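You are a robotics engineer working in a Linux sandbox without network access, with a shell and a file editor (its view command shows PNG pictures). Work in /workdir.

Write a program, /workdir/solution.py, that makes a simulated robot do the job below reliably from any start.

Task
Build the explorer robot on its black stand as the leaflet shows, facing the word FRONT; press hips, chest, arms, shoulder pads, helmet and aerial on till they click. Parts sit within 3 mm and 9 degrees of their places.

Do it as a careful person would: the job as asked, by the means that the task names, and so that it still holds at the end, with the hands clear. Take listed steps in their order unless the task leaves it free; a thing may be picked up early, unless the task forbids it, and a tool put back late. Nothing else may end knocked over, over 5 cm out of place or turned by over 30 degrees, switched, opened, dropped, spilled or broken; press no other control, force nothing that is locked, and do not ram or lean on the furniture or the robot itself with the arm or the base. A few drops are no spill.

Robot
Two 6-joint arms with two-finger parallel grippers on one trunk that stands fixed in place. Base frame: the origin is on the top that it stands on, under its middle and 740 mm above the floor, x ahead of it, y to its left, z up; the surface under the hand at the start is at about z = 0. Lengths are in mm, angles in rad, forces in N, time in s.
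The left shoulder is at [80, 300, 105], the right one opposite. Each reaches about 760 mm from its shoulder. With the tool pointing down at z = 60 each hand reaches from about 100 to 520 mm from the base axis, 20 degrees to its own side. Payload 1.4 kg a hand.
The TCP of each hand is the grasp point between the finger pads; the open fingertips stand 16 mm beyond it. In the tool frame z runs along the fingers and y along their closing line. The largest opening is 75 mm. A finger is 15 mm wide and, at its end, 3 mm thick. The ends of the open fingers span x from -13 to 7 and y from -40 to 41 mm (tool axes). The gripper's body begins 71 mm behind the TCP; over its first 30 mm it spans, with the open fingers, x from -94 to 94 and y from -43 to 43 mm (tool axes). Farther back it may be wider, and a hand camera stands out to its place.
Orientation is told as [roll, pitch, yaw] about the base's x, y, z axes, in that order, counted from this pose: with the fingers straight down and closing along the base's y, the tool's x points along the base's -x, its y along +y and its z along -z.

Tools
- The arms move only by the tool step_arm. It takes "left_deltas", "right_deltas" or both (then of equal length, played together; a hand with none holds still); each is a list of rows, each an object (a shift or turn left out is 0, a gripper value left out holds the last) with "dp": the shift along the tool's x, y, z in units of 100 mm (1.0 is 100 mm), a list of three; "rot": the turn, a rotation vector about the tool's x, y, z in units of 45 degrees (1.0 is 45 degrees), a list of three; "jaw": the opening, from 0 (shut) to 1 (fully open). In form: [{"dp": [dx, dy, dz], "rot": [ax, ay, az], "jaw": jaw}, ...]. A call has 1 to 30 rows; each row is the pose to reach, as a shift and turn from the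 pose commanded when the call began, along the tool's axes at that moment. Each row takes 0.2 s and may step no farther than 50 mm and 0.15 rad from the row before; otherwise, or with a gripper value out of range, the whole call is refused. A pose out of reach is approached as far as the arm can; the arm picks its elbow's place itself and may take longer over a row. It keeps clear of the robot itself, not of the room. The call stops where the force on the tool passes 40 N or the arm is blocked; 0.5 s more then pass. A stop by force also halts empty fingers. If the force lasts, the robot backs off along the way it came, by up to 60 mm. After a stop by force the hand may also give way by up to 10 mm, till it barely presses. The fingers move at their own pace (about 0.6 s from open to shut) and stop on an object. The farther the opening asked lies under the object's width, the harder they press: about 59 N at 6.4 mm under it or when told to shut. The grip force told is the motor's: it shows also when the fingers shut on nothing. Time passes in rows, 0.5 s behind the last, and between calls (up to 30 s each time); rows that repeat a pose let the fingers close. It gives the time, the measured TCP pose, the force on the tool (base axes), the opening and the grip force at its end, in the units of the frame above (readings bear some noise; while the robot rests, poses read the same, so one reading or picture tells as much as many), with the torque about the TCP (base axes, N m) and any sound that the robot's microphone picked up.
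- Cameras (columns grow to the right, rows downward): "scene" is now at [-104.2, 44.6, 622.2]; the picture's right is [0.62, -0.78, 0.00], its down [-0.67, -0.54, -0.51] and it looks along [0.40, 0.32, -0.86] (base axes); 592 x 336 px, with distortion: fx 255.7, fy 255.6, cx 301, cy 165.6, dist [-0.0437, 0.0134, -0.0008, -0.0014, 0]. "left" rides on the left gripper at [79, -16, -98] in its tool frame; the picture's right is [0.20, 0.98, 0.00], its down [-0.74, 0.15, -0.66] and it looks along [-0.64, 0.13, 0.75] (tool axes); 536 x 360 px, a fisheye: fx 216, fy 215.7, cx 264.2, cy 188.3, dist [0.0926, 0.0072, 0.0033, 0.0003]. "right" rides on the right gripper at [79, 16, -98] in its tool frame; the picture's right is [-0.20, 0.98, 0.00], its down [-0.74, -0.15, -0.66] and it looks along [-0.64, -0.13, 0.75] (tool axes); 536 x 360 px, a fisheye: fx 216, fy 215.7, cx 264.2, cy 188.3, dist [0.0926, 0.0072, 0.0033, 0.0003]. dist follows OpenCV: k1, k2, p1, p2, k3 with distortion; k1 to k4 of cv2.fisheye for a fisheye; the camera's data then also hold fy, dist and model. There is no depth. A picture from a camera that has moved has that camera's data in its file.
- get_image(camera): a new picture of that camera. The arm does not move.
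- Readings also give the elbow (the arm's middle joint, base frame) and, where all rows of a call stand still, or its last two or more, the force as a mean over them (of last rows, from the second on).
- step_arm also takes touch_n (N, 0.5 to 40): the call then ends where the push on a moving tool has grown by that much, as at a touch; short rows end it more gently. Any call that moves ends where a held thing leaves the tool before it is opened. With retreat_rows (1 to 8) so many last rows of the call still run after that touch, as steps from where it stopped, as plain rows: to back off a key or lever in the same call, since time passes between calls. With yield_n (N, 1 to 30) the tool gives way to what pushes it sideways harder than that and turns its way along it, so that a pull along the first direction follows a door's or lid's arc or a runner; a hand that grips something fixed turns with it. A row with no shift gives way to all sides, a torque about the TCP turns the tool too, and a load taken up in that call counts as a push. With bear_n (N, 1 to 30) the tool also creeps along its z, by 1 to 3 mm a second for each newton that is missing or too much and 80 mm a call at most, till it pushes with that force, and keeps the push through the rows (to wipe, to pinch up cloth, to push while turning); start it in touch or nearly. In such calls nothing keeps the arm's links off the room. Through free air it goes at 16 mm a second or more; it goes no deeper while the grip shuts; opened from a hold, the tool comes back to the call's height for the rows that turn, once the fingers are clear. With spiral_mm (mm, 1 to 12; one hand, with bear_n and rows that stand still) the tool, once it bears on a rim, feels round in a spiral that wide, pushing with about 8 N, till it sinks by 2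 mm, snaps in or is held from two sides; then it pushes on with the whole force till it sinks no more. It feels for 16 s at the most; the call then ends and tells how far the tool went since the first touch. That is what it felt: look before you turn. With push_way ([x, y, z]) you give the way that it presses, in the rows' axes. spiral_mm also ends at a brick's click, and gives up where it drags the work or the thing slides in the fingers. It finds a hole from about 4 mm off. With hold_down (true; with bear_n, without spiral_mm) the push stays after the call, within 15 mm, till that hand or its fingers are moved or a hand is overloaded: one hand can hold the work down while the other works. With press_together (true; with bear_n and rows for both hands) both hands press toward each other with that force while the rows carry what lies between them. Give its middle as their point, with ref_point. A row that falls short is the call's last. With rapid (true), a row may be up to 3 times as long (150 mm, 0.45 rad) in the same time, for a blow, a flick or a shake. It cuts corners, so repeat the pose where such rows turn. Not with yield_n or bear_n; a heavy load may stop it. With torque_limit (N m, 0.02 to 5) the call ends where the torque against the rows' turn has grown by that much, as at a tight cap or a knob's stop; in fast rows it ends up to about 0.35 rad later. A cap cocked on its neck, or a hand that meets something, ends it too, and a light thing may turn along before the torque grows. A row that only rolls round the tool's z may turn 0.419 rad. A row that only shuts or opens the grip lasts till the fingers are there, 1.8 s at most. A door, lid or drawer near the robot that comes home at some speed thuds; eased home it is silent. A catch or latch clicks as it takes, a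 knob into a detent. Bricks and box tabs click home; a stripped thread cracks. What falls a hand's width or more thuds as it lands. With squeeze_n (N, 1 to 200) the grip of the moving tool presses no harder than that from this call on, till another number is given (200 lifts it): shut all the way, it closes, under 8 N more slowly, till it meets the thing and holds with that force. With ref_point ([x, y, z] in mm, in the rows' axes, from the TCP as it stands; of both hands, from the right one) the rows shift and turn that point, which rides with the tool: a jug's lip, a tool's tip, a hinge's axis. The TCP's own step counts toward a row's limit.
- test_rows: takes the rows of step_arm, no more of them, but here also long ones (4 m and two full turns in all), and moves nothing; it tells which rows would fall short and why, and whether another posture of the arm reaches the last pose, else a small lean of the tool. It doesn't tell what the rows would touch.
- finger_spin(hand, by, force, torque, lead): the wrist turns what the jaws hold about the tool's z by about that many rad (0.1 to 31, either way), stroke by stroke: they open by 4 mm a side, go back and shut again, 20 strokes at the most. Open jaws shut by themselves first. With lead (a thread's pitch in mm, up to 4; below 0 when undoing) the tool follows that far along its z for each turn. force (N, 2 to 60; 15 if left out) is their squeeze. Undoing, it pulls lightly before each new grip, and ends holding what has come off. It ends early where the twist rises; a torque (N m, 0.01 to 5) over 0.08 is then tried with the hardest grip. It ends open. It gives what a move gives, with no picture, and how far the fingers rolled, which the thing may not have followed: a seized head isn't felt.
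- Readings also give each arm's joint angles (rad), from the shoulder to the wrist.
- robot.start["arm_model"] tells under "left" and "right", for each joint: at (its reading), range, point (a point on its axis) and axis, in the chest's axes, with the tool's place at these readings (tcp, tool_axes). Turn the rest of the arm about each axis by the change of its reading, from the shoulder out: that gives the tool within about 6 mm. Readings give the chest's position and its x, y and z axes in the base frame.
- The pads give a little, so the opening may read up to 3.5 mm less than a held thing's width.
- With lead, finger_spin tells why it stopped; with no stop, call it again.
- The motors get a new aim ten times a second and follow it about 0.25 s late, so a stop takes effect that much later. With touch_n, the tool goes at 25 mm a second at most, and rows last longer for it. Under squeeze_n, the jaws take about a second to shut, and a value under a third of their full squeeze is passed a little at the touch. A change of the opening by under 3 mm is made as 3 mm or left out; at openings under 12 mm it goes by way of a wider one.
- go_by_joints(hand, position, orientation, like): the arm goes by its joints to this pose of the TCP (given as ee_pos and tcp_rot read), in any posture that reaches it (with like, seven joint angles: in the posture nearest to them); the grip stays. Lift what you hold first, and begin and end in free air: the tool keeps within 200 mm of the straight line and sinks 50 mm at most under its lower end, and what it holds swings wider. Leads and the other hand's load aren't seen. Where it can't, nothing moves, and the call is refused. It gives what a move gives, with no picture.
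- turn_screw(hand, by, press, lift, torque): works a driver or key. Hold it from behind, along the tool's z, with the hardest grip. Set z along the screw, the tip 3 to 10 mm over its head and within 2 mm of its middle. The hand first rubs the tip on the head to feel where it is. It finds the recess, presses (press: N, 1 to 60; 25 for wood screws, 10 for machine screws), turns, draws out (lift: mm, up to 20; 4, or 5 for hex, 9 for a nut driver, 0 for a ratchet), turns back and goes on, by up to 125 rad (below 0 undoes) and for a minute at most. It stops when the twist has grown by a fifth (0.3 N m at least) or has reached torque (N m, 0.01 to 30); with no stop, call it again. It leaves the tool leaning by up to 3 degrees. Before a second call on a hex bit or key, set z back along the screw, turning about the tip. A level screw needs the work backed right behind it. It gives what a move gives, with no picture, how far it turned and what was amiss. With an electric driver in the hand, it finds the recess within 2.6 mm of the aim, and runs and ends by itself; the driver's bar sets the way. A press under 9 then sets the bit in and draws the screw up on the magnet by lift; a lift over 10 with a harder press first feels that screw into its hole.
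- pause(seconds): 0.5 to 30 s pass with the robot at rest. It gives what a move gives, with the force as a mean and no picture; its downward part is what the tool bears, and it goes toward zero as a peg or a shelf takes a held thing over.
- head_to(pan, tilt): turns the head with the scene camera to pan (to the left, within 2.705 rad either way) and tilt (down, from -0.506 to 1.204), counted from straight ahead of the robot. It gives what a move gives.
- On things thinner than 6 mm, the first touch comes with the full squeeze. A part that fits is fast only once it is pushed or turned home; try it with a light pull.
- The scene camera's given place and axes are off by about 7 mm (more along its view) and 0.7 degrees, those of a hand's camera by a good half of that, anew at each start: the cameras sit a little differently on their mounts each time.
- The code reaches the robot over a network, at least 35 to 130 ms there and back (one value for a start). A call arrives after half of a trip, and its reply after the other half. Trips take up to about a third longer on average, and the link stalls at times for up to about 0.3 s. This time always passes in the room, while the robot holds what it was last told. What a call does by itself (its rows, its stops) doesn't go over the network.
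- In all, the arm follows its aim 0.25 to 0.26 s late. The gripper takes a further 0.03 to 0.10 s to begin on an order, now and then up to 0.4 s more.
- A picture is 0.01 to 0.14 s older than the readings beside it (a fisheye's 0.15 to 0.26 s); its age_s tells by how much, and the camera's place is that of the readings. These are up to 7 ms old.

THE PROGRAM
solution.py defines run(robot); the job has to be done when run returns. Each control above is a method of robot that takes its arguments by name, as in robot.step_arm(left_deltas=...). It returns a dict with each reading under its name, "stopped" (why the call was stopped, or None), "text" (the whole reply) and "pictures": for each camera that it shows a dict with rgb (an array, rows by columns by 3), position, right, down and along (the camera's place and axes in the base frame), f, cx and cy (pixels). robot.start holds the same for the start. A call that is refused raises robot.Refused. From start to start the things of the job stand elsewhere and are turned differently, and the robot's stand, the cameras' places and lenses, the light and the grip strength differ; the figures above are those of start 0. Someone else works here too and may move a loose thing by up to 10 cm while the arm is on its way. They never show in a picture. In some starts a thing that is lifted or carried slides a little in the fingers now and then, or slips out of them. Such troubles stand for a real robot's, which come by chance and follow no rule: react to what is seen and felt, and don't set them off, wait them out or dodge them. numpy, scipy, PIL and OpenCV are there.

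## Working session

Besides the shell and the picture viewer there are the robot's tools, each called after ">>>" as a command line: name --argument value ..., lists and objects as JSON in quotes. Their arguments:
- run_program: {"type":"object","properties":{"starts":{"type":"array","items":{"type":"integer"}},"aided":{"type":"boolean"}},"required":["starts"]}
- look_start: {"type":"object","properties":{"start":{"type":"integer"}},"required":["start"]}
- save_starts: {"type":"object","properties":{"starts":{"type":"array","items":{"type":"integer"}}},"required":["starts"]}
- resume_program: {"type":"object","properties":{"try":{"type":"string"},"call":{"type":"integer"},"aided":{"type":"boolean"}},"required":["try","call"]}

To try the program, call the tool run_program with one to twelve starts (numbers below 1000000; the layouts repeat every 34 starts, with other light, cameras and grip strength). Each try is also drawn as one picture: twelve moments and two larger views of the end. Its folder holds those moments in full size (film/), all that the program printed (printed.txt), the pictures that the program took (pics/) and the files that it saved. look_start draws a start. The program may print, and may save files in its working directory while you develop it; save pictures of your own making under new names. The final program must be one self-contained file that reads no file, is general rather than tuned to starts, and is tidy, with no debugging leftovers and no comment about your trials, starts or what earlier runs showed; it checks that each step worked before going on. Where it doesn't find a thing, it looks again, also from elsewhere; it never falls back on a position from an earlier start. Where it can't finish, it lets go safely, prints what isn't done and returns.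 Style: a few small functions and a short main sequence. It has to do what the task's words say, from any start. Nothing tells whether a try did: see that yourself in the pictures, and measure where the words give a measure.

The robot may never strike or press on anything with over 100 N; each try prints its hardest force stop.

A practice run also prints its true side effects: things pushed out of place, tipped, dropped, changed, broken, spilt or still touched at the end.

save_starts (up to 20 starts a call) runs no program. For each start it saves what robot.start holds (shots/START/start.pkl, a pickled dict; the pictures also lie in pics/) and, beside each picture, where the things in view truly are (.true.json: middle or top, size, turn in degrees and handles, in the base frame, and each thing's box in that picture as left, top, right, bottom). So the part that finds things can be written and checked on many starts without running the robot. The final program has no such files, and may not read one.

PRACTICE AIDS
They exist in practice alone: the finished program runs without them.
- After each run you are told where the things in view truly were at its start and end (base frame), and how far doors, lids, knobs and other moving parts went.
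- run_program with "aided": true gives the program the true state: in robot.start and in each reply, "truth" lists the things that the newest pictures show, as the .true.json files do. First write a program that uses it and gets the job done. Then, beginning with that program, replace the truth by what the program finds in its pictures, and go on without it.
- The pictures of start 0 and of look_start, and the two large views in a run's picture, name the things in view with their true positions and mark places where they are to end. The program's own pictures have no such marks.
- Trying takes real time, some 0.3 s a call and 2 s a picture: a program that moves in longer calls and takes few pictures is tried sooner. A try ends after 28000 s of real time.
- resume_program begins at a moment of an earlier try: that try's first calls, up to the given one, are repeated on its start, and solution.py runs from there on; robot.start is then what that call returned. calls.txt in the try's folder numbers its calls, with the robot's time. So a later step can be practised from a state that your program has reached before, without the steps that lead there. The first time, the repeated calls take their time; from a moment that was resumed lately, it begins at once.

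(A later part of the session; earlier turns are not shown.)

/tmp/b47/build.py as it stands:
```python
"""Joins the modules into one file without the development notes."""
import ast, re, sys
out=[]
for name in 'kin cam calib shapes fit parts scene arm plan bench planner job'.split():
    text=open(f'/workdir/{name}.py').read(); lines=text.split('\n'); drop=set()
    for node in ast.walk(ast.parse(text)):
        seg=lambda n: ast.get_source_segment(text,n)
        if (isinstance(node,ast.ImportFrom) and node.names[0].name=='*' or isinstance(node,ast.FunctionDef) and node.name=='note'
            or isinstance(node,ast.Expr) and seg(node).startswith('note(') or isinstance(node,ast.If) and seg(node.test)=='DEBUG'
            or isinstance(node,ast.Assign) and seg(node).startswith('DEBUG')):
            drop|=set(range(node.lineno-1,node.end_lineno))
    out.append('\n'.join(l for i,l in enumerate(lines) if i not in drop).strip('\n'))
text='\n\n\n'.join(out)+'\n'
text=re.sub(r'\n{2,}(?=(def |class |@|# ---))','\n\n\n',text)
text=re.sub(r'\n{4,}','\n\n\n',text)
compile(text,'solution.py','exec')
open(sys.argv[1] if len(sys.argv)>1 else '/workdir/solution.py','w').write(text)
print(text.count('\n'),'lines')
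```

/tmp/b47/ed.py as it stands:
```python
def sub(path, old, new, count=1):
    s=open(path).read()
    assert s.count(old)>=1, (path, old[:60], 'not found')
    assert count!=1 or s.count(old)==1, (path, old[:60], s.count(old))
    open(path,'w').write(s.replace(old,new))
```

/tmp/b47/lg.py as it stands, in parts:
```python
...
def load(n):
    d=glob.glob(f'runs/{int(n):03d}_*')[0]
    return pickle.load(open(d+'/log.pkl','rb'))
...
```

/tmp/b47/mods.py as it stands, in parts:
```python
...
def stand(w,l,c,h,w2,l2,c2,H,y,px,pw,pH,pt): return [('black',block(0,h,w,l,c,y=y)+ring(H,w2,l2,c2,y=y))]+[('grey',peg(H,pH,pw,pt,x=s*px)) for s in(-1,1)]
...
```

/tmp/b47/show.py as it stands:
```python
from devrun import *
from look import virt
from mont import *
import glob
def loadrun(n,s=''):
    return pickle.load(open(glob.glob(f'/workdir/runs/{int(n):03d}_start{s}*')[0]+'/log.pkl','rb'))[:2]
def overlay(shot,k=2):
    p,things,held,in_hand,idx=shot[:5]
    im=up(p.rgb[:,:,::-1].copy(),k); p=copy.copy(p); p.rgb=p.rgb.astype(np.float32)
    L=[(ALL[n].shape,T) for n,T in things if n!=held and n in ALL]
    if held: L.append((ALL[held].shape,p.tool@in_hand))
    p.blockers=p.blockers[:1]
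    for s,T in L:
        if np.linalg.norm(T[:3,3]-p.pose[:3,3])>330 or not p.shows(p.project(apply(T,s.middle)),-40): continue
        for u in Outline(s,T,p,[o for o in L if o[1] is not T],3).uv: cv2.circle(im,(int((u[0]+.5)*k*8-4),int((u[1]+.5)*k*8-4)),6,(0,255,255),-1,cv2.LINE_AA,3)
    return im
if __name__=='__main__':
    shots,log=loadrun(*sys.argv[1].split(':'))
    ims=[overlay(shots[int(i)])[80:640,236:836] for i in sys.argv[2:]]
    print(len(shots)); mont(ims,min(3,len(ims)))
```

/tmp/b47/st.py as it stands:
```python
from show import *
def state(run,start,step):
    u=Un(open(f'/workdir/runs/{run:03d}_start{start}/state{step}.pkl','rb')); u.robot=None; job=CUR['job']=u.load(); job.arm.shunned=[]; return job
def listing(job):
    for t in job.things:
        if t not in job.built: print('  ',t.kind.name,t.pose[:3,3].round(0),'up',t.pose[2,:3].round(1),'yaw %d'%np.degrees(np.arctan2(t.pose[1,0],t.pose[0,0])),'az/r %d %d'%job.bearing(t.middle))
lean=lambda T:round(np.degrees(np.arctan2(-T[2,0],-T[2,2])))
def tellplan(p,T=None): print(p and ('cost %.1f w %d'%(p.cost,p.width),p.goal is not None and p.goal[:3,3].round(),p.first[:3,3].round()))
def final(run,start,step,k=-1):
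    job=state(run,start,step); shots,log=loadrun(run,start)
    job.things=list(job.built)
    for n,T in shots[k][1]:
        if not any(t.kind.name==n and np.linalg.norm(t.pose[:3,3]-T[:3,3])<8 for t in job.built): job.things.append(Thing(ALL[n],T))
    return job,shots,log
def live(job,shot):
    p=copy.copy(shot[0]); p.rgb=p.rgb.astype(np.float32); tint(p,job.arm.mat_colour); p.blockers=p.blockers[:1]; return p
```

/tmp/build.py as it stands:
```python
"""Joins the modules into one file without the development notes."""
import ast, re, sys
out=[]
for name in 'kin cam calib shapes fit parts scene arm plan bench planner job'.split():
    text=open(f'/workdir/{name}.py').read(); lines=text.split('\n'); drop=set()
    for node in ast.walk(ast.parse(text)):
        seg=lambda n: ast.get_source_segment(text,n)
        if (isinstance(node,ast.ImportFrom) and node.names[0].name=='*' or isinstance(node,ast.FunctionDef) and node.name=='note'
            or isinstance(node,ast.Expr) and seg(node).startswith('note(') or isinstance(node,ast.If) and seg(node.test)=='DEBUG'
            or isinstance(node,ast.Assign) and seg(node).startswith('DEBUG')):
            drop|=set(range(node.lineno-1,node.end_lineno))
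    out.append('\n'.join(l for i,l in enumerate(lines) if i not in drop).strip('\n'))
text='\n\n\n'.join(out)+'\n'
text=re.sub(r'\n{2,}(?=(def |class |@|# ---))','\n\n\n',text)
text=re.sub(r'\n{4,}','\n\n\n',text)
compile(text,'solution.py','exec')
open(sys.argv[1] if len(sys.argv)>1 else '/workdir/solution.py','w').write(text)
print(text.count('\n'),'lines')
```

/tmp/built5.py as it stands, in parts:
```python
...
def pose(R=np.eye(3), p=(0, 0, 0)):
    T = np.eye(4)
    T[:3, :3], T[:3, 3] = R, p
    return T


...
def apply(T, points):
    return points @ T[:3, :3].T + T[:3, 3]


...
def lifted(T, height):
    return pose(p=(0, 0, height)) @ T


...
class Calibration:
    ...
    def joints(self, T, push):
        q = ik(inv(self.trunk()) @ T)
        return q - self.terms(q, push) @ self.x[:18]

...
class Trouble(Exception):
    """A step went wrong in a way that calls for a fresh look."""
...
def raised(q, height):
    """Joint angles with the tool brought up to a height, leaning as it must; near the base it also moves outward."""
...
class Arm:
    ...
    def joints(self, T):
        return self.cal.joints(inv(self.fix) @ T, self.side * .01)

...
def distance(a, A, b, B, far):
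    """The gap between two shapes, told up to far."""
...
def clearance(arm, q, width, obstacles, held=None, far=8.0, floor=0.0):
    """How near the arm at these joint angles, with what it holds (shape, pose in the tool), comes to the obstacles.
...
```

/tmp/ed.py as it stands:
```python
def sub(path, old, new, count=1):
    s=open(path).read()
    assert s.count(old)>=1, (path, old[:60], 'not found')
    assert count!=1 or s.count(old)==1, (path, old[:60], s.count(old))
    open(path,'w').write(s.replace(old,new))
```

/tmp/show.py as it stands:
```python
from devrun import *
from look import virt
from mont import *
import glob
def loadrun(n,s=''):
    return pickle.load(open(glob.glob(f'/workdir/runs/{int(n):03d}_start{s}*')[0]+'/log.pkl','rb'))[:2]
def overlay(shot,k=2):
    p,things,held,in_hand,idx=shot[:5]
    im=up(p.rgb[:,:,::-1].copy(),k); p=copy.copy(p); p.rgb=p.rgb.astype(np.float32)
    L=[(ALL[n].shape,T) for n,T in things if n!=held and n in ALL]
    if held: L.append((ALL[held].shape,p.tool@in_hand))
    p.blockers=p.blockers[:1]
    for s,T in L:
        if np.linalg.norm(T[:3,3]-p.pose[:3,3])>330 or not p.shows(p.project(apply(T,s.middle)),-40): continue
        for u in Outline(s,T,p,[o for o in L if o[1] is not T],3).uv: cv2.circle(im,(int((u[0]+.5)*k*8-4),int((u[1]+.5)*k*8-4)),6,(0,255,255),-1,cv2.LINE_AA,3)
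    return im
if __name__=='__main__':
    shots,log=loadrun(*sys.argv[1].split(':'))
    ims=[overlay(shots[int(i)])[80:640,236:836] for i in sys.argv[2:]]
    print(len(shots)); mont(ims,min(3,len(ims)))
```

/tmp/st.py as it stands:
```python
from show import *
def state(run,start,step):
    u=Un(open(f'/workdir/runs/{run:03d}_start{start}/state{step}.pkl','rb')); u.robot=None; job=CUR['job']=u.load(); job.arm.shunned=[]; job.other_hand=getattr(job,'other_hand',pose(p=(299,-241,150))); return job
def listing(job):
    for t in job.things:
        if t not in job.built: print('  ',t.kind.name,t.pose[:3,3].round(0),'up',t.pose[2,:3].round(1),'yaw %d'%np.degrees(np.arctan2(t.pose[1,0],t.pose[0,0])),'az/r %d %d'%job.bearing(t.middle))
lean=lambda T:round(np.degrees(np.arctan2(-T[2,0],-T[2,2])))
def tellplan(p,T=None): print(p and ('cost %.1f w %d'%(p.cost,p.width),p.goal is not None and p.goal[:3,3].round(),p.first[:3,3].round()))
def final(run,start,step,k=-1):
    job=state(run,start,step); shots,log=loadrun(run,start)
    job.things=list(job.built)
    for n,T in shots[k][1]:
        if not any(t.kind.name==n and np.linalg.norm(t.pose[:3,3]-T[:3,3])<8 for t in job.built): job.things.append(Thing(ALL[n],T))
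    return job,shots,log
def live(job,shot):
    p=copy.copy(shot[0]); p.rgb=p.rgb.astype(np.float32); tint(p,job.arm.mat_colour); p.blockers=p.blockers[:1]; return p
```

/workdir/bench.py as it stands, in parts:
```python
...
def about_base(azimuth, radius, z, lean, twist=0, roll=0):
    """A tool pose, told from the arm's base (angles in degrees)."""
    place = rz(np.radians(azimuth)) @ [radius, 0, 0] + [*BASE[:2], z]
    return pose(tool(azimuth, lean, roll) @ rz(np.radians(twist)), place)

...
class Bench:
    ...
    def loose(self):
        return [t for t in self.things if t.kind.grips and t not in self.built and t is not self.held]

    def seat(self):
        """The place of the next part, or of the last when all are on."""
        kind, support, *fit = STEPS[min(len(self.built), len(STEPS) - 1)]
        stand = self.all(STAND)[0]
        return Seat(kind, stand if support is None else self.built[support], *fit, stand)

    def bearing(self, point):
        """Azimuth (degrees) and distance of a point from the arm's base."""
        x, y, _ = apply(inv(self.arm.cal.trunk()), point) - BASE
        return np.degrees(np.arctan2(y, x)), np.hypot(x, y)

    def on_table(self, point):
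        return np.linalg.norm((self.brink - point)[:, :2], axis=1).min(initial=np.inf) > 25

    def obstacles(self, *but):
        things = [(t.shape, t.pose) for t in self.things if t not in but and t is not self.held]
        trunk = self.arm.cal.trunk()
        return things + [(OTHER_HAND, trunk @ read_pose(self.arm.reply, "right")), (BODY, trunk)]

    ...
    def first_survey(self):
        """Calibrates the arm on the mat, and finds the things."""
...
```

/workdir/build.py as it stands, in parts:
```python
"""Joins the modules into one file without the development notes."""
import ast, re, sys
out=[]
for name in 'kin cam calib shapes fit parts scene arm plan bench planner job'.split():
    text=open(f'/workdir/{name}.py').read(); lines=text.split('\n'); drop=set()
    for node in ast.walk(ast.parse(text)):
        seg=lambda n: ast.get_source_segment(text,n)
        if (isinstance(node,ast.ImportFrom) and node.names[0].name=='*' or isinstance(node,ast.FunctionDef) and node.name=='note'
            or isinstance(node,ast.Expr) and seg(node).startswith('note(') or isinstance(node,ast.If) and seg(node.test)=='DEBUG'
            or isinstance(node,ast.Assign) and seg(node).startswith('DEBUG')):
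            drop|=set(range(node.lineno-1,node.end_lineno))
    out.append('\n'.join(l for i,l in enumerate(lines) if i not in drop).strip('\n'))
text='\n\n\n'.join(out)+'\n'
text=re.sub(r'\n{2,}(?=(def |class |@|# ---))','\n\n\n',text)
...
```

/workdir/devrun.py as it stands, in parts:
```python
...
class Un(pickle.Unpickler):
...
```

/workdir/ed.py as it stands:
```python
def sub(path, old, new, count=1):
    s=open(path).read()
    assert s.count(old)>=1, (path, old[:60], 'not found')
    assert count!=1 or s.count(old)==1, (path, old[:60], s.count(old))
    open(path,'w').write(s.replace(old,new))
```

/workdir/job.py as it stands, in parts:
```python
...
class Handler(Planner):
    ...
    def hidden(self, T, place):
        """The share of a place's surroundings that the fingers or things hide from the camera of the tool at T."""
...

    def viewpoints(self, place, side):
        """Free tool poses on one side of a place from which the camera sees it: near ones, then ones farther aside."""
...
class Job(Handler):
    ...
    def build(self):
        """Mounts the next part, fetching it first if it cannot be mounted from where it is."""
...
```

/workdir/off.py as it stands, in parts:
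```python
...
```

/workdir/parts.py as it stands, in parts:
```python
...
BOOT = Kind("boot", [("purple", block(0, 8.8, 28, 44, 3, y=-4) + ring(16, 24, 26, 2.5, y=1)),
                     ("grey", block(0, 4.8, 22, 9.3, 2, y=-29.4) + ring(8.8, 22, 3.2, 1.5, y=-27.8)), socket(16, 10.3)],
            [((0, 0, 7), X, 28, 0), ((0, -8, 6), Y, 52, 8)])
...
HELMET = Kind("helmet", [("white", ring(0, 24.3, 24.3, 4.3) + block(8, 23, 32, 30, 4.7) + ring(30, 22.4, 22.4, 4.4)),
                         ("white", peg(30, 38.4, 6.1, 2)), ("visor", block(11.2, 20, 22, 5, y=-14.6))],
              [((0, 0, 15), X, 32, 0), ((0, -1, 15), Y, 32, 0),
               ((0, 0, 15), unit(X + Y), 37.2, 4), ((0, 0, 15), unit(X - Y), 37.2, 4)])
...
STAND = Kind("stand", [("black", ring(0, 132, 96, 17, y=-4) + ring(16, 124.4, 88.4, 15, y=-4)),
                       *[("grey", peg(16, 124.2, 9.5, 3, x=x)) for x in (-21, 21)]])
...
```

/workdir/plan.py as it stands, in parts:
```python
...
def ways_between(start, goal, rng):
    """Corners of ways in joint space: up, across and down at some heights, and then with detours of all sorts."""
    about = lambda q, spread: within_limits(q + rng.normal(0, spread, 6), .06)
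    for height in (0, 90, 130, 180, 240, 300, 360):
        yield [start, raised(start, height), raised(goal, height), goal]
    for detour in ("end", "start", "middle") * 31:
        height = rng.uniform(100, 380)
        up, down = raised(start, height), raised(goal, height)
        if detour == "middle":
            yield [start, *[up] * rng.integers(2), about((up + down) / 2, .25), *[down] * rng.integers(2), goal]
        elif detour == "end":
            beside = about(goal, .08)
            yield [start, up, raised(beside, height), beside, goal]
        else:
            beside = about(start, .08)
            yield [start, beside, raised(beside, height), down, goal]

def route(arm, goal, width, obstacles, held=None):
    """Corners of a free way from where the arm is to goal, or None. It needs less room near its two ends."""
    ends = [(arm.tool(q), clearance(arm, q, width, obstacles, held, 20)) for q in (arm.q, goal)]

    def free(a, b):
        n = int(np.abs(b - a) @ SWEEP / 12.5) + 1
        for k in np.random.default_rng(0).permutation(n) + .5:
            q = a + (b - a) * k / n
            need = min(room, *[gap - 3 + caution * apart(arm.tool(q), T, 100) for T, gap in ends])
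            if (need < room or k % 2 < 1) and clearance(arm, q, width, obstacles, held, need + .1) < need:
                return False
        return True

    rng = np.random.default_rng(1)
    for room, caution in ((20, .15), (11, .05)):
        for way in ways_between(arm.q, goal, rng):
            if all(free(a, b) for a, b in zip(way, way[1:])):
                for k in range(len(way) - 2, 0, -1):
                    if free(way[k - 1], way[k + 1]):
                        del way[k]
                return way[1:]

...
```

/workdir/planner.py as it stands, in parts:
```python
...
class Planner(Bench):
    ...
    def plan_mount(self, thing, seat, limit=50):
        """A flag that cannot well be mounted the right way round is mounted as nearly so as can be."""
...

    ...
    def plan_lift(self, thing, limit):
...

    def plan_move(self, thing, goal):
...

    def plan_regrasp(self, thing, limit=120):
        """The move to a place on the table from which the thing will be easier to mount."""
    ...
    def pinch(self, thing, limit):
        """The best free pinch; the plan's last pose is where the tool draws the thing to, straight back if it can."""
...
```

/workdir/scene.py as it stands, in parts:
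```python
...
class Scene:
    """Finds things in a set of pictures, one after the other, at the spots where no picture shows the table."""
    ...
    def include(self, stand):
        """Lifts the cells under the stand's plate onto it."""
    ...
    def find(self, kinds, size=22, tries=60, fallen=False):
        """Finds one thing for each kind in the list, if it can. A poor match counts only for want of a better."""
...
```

View /workdir/runs/069_start210926/film.png

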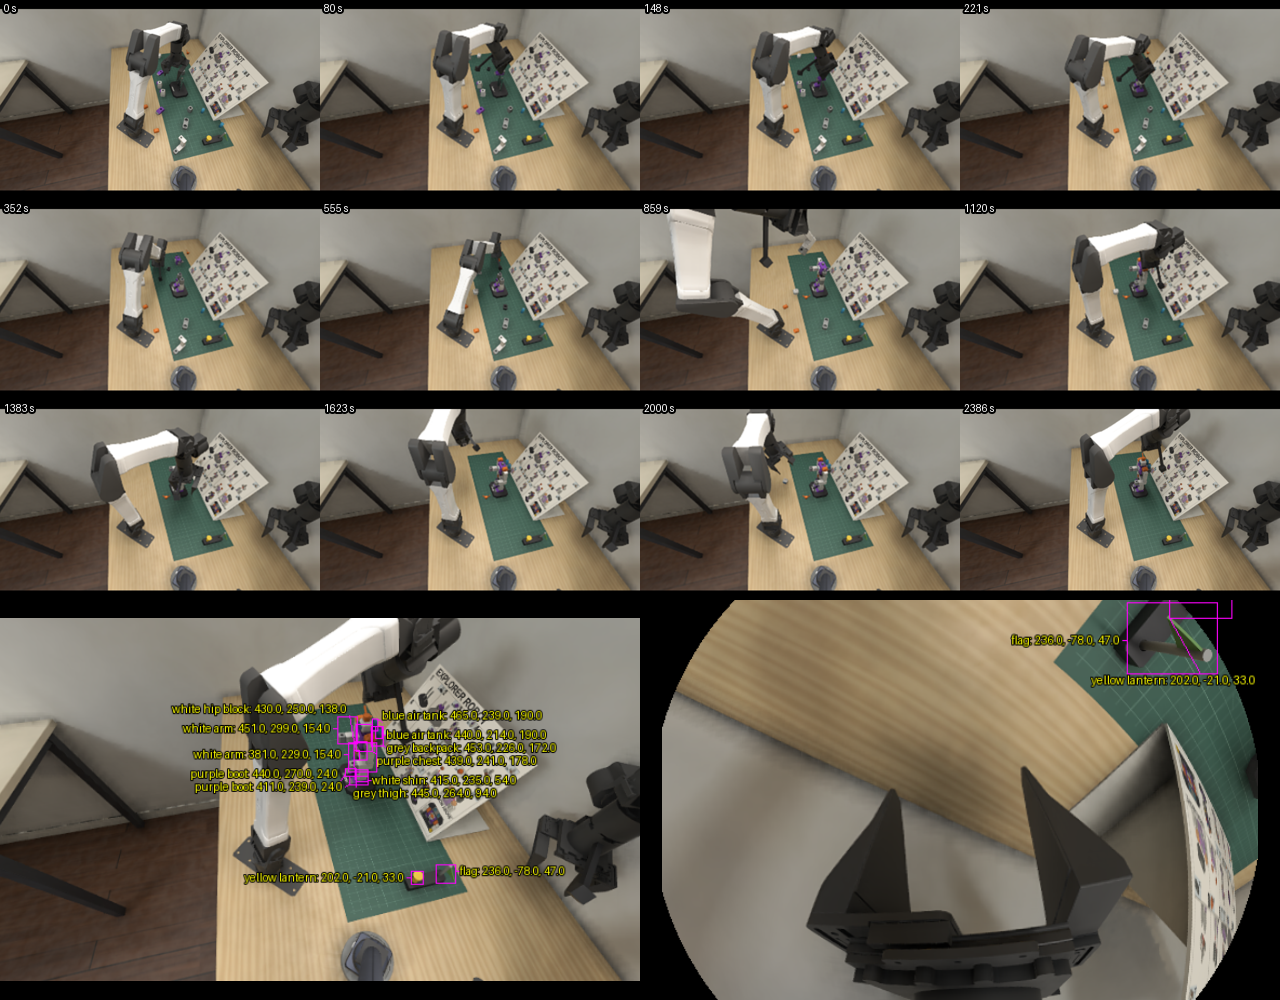

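```bash
cd /workdir && cat > t211.py <<'EOF'
from off import *
u=Un(open('/tmp/tight.pkl','rb')); u.robot=None; job=CUR['job']=u.load()
arm=job.arm; h=job.all(HELMET)[0]; place=h.middle
for side in(-1,1):
    t=time.time(); vs=list(itertools.islice(job.viewpoints(place,side),4))
    print(side,[(np.round(job.bearing(T[:3,3])).tolist(),round(job.hidden(T,place),2),bool(job.way(T,OPEN))) for T in vs],time.time()-t)
t=time.time(); p=job.plan_regrasp(h); print('regrasp',p.cost,time.time()-t)
for k in range(6):
    q=job.plan_move(h,p.goal); w=q and bool(job.way(q.before,q.opening)); print(q and (round(q.cost,1),(h.pose@q.first)[:3,2].round(2),arm.joints(q.before).round(2)),w,time.time()-t)
    if w or not q: break
    arm.shunned.append(h.pose@q.first)
EOF
cat > t212.py <<'EOF'
from off import *
import scene as S
job=state(54,20,2); shots,log=loadrun(54,20)
k=[i for i,(n,kw,r) in enumerate(log) if r.get('stopped')][0]
j2=state(54,20,1)
pics=[live(job,s) for s in shots if s[4]>k][:13]
j2.things=[t for t in j2.things if t not in j2.built]; was=j2.built[0].pose; j2.built=[]
j2.things=[t for t in j2.things if t.kind is not BOOT]
sc=Scene(pics,j2.obstacles()); S.DEBUG=True
sc.include(j2.all(STAND)[0])
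for t in sc.find([BOOT,BOOT],16,12,True): print(t.pose[:3,3],t.pose[2,:3])
print('was',was[:3,3])
EOF
export OMP_NUM_THREADS=1; python3 t211.py > /tmp/a.txt 2>&1 & python3 t212.py; wait; cat /tmp/a.txt
```

```text
    [315. 507.] 6 1 boot 0.257
    [261. 126.] 4 1 boot 0.342
[328.501 497.087  16.513] [-0.01   0.009  1.   ]
[254.539 104.952  -0.   ] [-0. -0.  1.]
was [328.169 497.515  15.999]
-1 [([-37.0, 392.0], np.float64(0.71), True), ([-34.0, 390.0], np.float64(1.0), True), ([-32.0, 432.0], np.float64(1.0), True)] 1.8926353454589844
1 [([18.0, 409.0], np.float64(0.0), True), ([29.0, 438.0], np.float64(0.71), True), ([32.0, 420.0], np.float64(0.71), True), ([19.0, 466.0], np.float64(1.0), True)] 1.5300636291503906
regrasp 37.09211242198944 3.2901854515075684
(np.float32(1.3), array([ 0.19,  0.39, -0.9 ]), array([0.14, 0.95, 0.69, 1.38, 2.01, 1.23])) False 19.26134204864502
(np.float32(5.1), array([ 0.22,  0.45, -0.87]), array([0.17, 0.92, 0.76, 1.34, 2.08, 1.25])) False 33.63616895675659
(np.float32(7.9), array([ 0.11,  0.21, -0.97]), array([0.1 , 1.04, 0.56, 1.48, 1.8 , 1.22])) False 48.601465702056885
(np.float32(10.1), array([ 0.22,  0.45, -0.87]), array([0.17, 0.92, 0.76, 1.34, 2.08, 1.25])) False 64.5240581035614
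(np.float32(12.9), array([ 0.11,  0.21, -0.97]), array([0.1 , 1.04, 0.56, 1.48, 1.8 , 1.22])) False 79.59377598762512
(np.float32(15.1), array([ 0.22,  0.45, -0.87]), array([0.17, 0.92, 0.76, 1.34, 2.08, 1.25])) False 95.14915204048157
```

```bash
cd /workdir && cat > t213.py <<'EOF'
from off import *
u=Un(open('/tmp/tight.pkl','rb')); u.robot=None; job=CUR['job']=u.load()
arm=job.arm; h=job.all(HELMET)[0]
p=job.plan_lift(h,14); q=arm.joints(p.before)
def who(q,w):
    gs=sorted((round(clearance(arm,q,w,[(t.shape,t.pose)],far=30,floor=50),1),t.kind.name) for t in job.things); return gs[:3]
print('grip',who(arm.joints(h.pose@p.first),p.opening)); print('before',p.before[:3,3],who(q,p.opening))
for z in (50,70,90,130,180,240,300): print('raised',z,who(raised(q,z),p.opening))
for d in (.02,.05,.1,.2): print('left',d,who(q+[d,0,0,0,0,0],p.opening))
print('start',arm.q,who(arm.q,arm.width))
EOF
python3 t213.py; grep -n "SWEEP" kin.py; grep -n -A12 "^def links" kin.py
```

```text
grip [(np.float64(8.6), 'leaflet'), (np.float64(12.9), 'helmet'), (np.float64(13.7), 'right arm')]
before [565.499 258.678  54.81 ] [(np.float64(11.5), 'backpack'), (np.float64(13.9), 'helmet'), (np.float64(14.2), 'right arm')]
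raised 50 [(np.float64(11.5), 'backpack'), (np.float64(13.9), 'helmet'), (np.float64(14.2), 'right arm')]
raised 70 [(np.float64(5.0), 'backpack'), (np.float64(8.4), 'chest'), (np.float64(12.6), 'right arm')]
raised 90 [(np.float64(-4.1), 'backpack'), (np.float64(0.6), 'tank'), (np.float64(9.2), 'chest')]
raised 130 [(np.float64(-5.9), 'tank'), (np.float64(-0.0), 'backpack'), (np.float64(7.9), 'right arm')]
raised 180 [(np.float64(9.3), 'tank'), (np.float64(9.9), 'shoulder pad'), (np.float64(17.2), 'backpack')]
raised 240 [(30, 'aerial'), (30, 'backpack'), (30, 'boot')]
raised 300 [(30, 'aerial'), (30, 'backpack'), (30, 'boot')]
left 0.02 [(np.float64(10.2), 'backpack'), (np.float64(14.6), 'chest'), (np.float64(16.1), 'leaflet')]
left 0.05 [(np.float64(8.4), 'backpack'), (np.float64(10.7), 'leaflet'), (np.float64(11.6), 'chest')]
left 0.1 [(np.float64(2.4), 'leaflet'), (np.float64(12.6), 'backpack'), (np.float64(14.0), 'chest')]
left 0.2 [(np.float64(-20.7), 'leaflet'), (np.float64(23.4), 'chest'), (np.float64(29.5), 'backpack')]
start [-0.202  0.408  0.986  1.365  1.584 -0.559] [(30, 'aerial'), (30, 'backpack'), (30, 'boot')]
29:SWEEP = np.array([500, 500, 400, 250, 200, 120])  # about how far the hand moves for a radian of each joint
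133:def links(q):
134-    """Middles and radii of balls that hold the elbow, the forearm and the wrist motors."""
135-    _, points, axes = chain(q)
136-    forearm = points[3] - np.outer(np.linspace(0, 245, 9), rz(-q[0]) @ ry(q[1] + q[2] - np.pi / 2) @ X)
137-    middles = np.vstack([forearm, points[2], points[4], points[4] + 58 * axes[4]])
138-    return middles, np.array([42, 40, 38, 38, 38, 40, 45, 55, 58, 58, 42, 42])
139-
140-
141-def weight_lever(q):
142-    """The lever of the hand's weight about each joint."""
143-    return -jac(q, np.array([-40, 0, -110]))[2]
144-
145-
```

```bash
cd /workdir && cat > t214.py <<'EOF'
from off import *
u=Un(open('/tmp/tight.pkl','rb')); u.robot=None; job=CUR['job']=u.load()
arm=job.arm; h=job.all(HELMET)[0]; t=time.time()
p=job.plan_regrasp(h)
for k in range(6):
    q=job.plan_move(h,p.goal); w=q and bool(job.way(q.before,q.opening)); print(q and (round(q.cost,1),(h.pose@q.first)[:3,2].round(2),arm.joints(q.before).round(2)),w,time.time()-t)
    if w or not q: break
    arm.shunned+=[h.pose@q.first]*4
arm.shunned=[]
q=job.pinch(h,25); print('pinch',q and (q.cost,arm.joints(q.before).round(2),bool(job.way(q.before,q.opening))))
EOF
python3 t214.py
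```

```text
(np.float32(1.3), array([ 0.19,  0.39, -0.9 ]), array([0.14, 0.95, 0.69, 1.38, 2.01, 1.23])) False 19.825846195220947
(np.float32(12.3), array([ 0.11,  0.21, -0.97]), array([0.1 , 1.04, 0.56, 1.48, 1.8 , 1.22])) False 36.44809889793396
(np.float32(20.0), array([ 0.22,  0.45, -0.87]), array([0.17, 0.92, 0.76, 1.34, 2.08, 1.25])) False 51.765334367752075
(np.float32(32.3), array([ 0.11,  0.21, -0.97]), array([0.1 , 1.04, 0.56, 1.48, 1.8 , 1.22])) False 68.69247031211853
(np.float32(39.9), array([ 0.22,  0.45, -0.87]), array([0.17, 0.92, 0.76, 1.34, 2.08, 1.25])) False 85.16612339019775
None None 85.39140248298645
pinch (np.float64(5.0560857674687405), array([-0.03,  0.97,  0.67,  1.44,  1.33, -1.46]), True)
```

```bash
cd /workdir && cp plan.py /tmp/plan_old.py && python3 - <<'EOF'
from ed import sub
sub('plan.py','''            if all(free(a, b) for a, b in zip(way, way[1:])):
''','''            legs = sorted(zip(way, way[1:]), key=lambda leg: np.abs(leg[1] - leg[0]) @ SWEEP)
            if all(free(*leg) for leg in legs):
''')
sub('plan.py','''("end", "start", "middle") * 31''','''("end", "start", "middle") * 100''')
EOF
python3 t214.py
```

```text
(np.float32(1.3), array([ 0.19,  0.39, -0.9 ]), array([0.14, 0.95, 0.69, 1.38, 2.01, 1.23])) True 13.268286943435669
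pinch (np.float64(5.0560857674687405), array([-0.03,  0.97,  0.67,  1.44,  1.33, -1.46]), True)
```

```bash
cd /workdir && tar tzf /tmp/bk_067.tgz | head -30 | tr '\n' ' '; for f in /tmp/bk_*.tgz; do tar tzf $f | grep -q '^off.py' && echo $f; done; grep -ln "load_survey" *.py | head; cat replay.py | head -50
```

```text
arm.py base.py bench.py build.py calib.py cam.py dev.py devrun.py devsol.py e1.py e2.py e3.py e4.py e5.py e6.py ed.py exp.py ffit.py fit.py idx.py job.py job_021.py job_047.py job_old.py kin.py kin0.py kin_old.py lg.py look.py mfit.py /tmp/bk_0231.tgz
/tmp/bk_033.tgz
/tmp/bk_036.tgz
/tmp/bk_040.tgz
/tmp/bk_047.tgz
/tmp/bk_051.tgz
/tmp/bk_052.tgz
/tmp/bk_053.tgz
/tmp/bk_054.tgz
/tmp/bk_060.tgz
/tmp/bk_066.tgz
/tmp/bk_067.tgz
t10.py
t20.py
"""replay.py FILE RUN START: runs a program against the logged replies of a try and checks that it makes the same calls."""
import sys, glob, json, pickle, time, importlib.util, io, os
import numpy as np
from PIL import Image
sys.path.insert(0,'/workdir')
path,run,start=sys.argv[1:4]
folder=f'/workdir/runs/{int(run):03d}_start{start}'
class Any:
    def __init__(s,*a,**k): pass
    def __setstate__(s,d): pass
class U(pickle.Unpickler):
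    def find_class(s,m,n): return Any if m in ('cam','shapes','parts','calib','kin','fit') else super().find_class(m,n)
log=U(open(folder+'/log.pkl','rb')).load()[1]
def picture(f): return dict(json.load(open(f[:-4]+'.json')),rgb=np.array(Image.open(f).convert('RGB')))
pics=sorted(glob.glob(folder+'/pics/*_left.png'),key=lambda f:int(os.path.basename(f).split('_')[0]))
def flat(v):
    if isinstance(v,dict): return [x for k in sorted(v) for x in flat(v[k])]
    if isinstance(v,(list,tuple)): return [x for u in v for x in flat(u)]
    return [] if isinstance(v,str) else [float(v)]
class Diverged(BaseException): pass
class Robot:
    class Refused(Exception): pass
    def __init__(s):
        s.n=0; s.p=1; k=log[0][1]
        s.start=dict(log[0][2],left_ee_pos=np.round(k['position'],1).tolist(),left_tcp_rot=np.round(k['orientation'],3).tolist(),pictures={'left':picture(pics[0])})
    def __getattr__(s,name):
        def call(**kw):
            if s.n>=len(log): raise Diverged('log ends')
            was,args,reply=log[s.n]; a,b=flat(kw),flat(args); s.n+=1
            if abs(len(a)-len(b))==7: a,b=a[-7:],b[-7:]; print('rows differ',s.n)
            if was!=name or len(a)!=len(b) or (a and np.abs(np.subtract(a,b)).max()>float(os.environ.get('TOL',1e-4))):
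                raise Diverged(f'call {s.n}: {name} vs {was}, {len(a)} vs {len(b)}', len(a)==len(b) and a and np.abs(np.subtract(a,b)).max())
            if name=='get_image': s.p+=1; return dict(reply,pictures={'left':picture(pics[s.p-1])})
            return reply
        return call
spec=importlib.util.spec_from_file_location('prog',path); m=importlib.util.module_from_spec(spec); sys.modules['prog']=m; spec.loader.exec_module(m)
r=Robot()
try: m.run(r); print(run,start,'same',r.n,'of',len(log),'cpu %d'%time.process_time())
except Diverged as e:
    import traceback; print(run,start,'DIVERGED',e,'of',len(log),[f.name for f in traceback.extract_tb(e.__traceback__)][2:])
```

```bash
cd /workdir && cat > t215.py <<'EOF'
from st import *
from PIL import Image
def picture(f): return dict(json.load(open(f[:-4]+'.json')),rgb=np.array(Image.open(f).convert('RGB')))
class Robot:
    class Refused(Exception): pass
    def __init__(s,folder):
        s.log=pickle.load(open(folder+'/log.pkl','rb'))[1]
        s.pics=sorted(glob.glob(folder+'/pics/*_left.png'),key=lambda f:int(os.path.basename(f).split('_')[0]))
        s.n=0; s.p=1; k=s.log[0][1]
        s.start=dict(s.log[0][2],left_ee_pos=np.round(k['position'],1).tolist(),left_tcp_rot=np.round(k['orientation'],3).tolist(),pictures={'left':picture(s.pics[0])})
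    def __getattr__(s,name):
        def call(**kw):
            was,args,reply=s.log[s.n]; s.n+=1; assert was==name
            if name=='get_image': s.p+=1; return dict(reply,pictures={'left':picture(s.pics[s.p-1])})
            return reply
        return call
for a in sys.argv[1:]:
    run,start=map(int,a.split(':'))
    job=CUR['job']=Job(Robot(f'/workdir/runs/{run:03d}_start{start}')); job.first_survey()
    old=state(run,start,0)
    print(a,'moved',max(min(np.linalg.norm(t.middle-o.middle) for o in old.things if o.kind is t.kind) for t in job.things).round(1),'off table:',[t.kind.name for t in job.things if not job.on_table(t.middle)])
    im=np.zeros((1170//3+1,860//3+1,3),np.uint8); ij=lambda p:(int(p[0]/3),int((p[1]+210)/3))
    for p in job.brink: im[ij(p)[::-1]]=(0,0,200)
    for t in job.things: cv2.circle(im,ij(t.middle),3,(0,255,0),-1)
    cv2.circle(im,ij(BASE),20,(255,255,0),1)
    cv2.imwrite(f'/tmp/brink_{run}_{start}.png',im[::-1])
EOF
export OMP_NUM_THREADS=1; python3 t215.py 66:68 66:145 66:47 56:54 > /tmp/a.txt 2>&1 & python3 t215.py 60:56 60:57 60:58 60:59; wait; cat /tmp/a.txt; python3 -c "
import cv2,glob,numpy as np
ims=[np.pad(cv2.imread(f),((2,2),(2,2),(0,0)),constant_values=255) for f in sorted(glob.glob('/tmp/brink_*.png'))]
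cv2.imwrite('v/a.png',np.vstack([np.hstack(ims[:4]),np.hstack(ims[4:8])]))"
```

```text
found 23 missing [] []
60:56 moved 0.0 off table: []
found 22 missing ['aerial'] []
60:57 moved 0.0 off table: []
found 23 missing [] []
60:58 moved 0.0 off table: []
found 23 missing [] []
60:59 moved 0.0 off table: []
found 23 missing [] []
66:68 moved 0.0 off table: []
found 23 missing [] []
66:145 moved 0.0 off table: []
found 23 missing [] []
66:47 moved 0.0 off table: []
found 23 missing [] []
56:54 moved 0.0 off table: []
```

View /workdir/v/a.png

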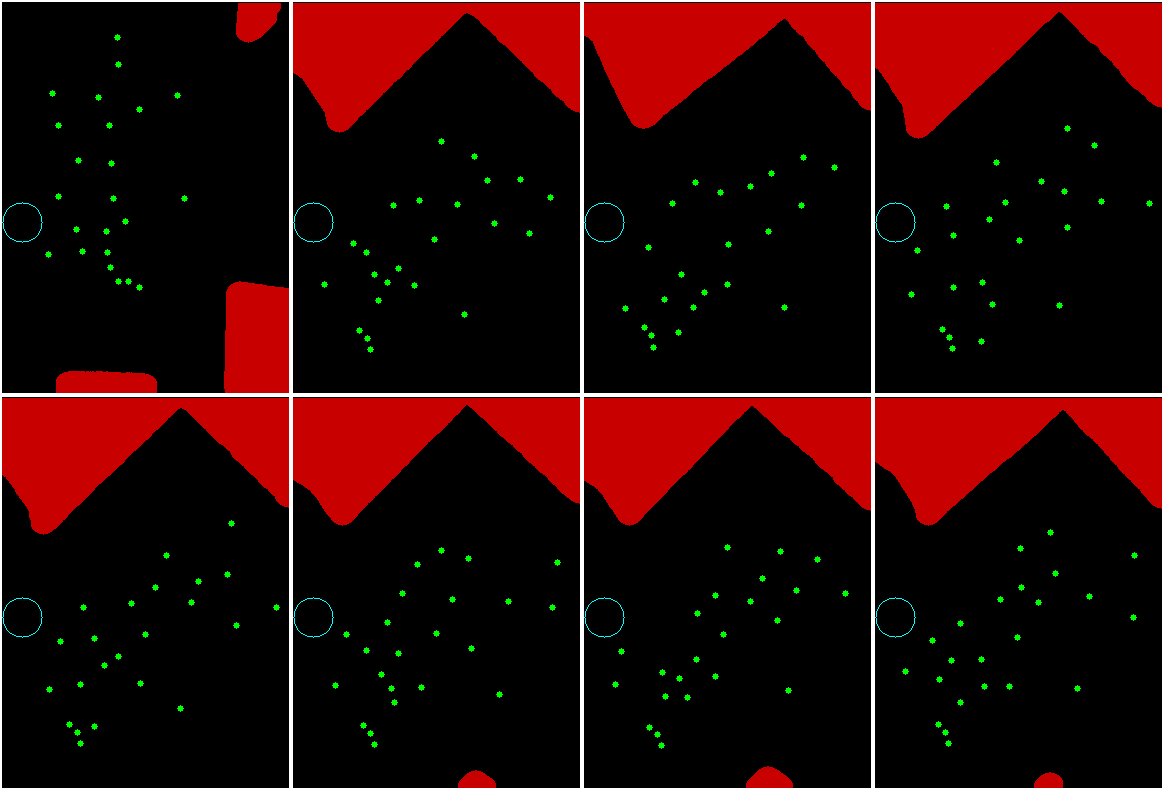

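```bash
cd /workdir && cat > t216.py <<'EOF'
"""dry check: a part has fallen at a random place near the stand"""
from st import *
import io,contextlib
class Dry(Job):
    def go(s,T,opening):
        s.arm.q=ik(about_base(20,250,200,12)); s.arm.width=40
        return bool(s.way(T,opening))
    def take(s,thing,planner):
        for _ in range(3):
            p=planner()
            if not p: raise Trouble('no grip')
            if s.go(p.before,p.opening): break
            s.arm.shunned.append(thing.pose@p.first); s.said.append('noway')
        else: raise Trouble('no way')
        s.doing=[thing.pose@p.first]
        figure=[(t.shape,t.pose) for t in s.built]; q=s.arm.joints(thing.pose@p.first)
        h=next((h for h in(25,15) if clearance(s.arm,raised(q,fk(q)[2,3]+h),p.width,figure)>0),8)
        s.arm.q=raised(q,fk(q)[2,3]+h); s.arm.width=p.width; s.held=thing; s.in_hand=inv(p.last)
        ok=s.way(lifted(p.goal,18)@p.last); s.held=None
        if not ok: raise Trouble('no way with it')
        return p
    def move(s,thing,goal,rest):
        p=s.take(thing,lambda:s.plan_move(thing,goal)); s.said.append('move %.0f'%p.cost); thing.pose=rest
    def drag(s,thing):
        if not any(s.go(T,OPEN) for side in(1,-1) for T in itertools.islice(s.viewpoints(thing.middle,side),2)): raise Trouble('no view')
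        p=s.pinch(thing,25); s.doing=[thing.pose@p.first]
        if not s.go(p.before,p.opening): raise Trouble('no way to pinch')
        s.said.append('drag %.0f'%p.cost); thing.pose=thing.pose@p.last@inv(p.first)
    def nudge(s,start,end,goal): s.said.append('nudge'); s.nudged=True; s.all(LEAFLET)[0].pose=goal
    def mount(s,thing,seat):
        p=s.take(thing,lambda:s.plan_mount(thing,seat)); s.said.append('mount %.0f'%p.cost); thing.pose=seat.at(); s.built.append(thing)
def case(seed):
    rng=np.random.default_rng(seed); step=int(rng.choice([9,10,11,12,13,14,15,16,16,17,17,18,19]))
    job=state(68,210926,step); job.__class__=Dry; job.said=[]
    kind=job.seat().kind; thing=[t for t in job.loose() if t.kind is kind][0]; stand=job.all(STAND)[0]
    while True:
        rests=[T for T,l in kind.rests if l>.1]; T=pose(rz(rng.uniform(0,6.3)),stand.pose[:3,3]+np.r_[rng.normal(0,110,2),0])@rests[rng.integers(len(rests))]
        leaf=job.all(LEAFLET)[0]
        if apply(inv(leaf.pose),T[:3,3])[1]<-96 and all(distance(kind.shape,T,s,U,5)>1 for s,U in job.obstacles(thing)): break
    thing.pose=T; return job,thing,step
if __name__=='__main__':
  for seed in range(int(sys.argv[1]),int(sys.argv[2])):
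    job,thing,step=case(seed); T=thing.pose; t=time.process_time()
    for attempt in range(4):
        try:
            job.doing=[]; job.build(); break
        except Trouble as e:
            job.said.append('!'+str(e)[-22:]); job.arm.shunned+=job.doing
            if not job.doing: break
    print(seed,'OK  ' if len(job.built)>step else 'FAIL',step,thing.kind.name,apply(inv(job.all(STAND)[0].pose)@T,thing.shape.middle)[:2].round(),T[2,:3].round(1),job.said,'%.0fs'%(time.process_time()-t),flush=True)
EOF
python3 build.py && wc -l solution.py && cp solution.py /tmp/solution_070.py && tar czf /tmp/bk_070.tgz *.py && rm -rf /tmp/mc && mkdir /tmp/mc && cp *.py /tmp/mc/ && (OMP_NUM_THREADS=1 OPENBLAS_NUM_THREADS=1 nohup nice -n 19 python3 t216.py 0 300 > /tmp/mc0.txt 2>&1 &) ; sleep 60; cat /tmp/mc0.txt
```

```text
2585 lines
2585 solution.py
0 OK   18 lantern [-86.  31.] [-0.8  0.6  0.1] ['drag 20', 'move 14', 'mount 10'] 22s
1 FAIL 15 tank [ 5. 77.] [0. 0. 1.] ['!e brought to its place'] 34s
```

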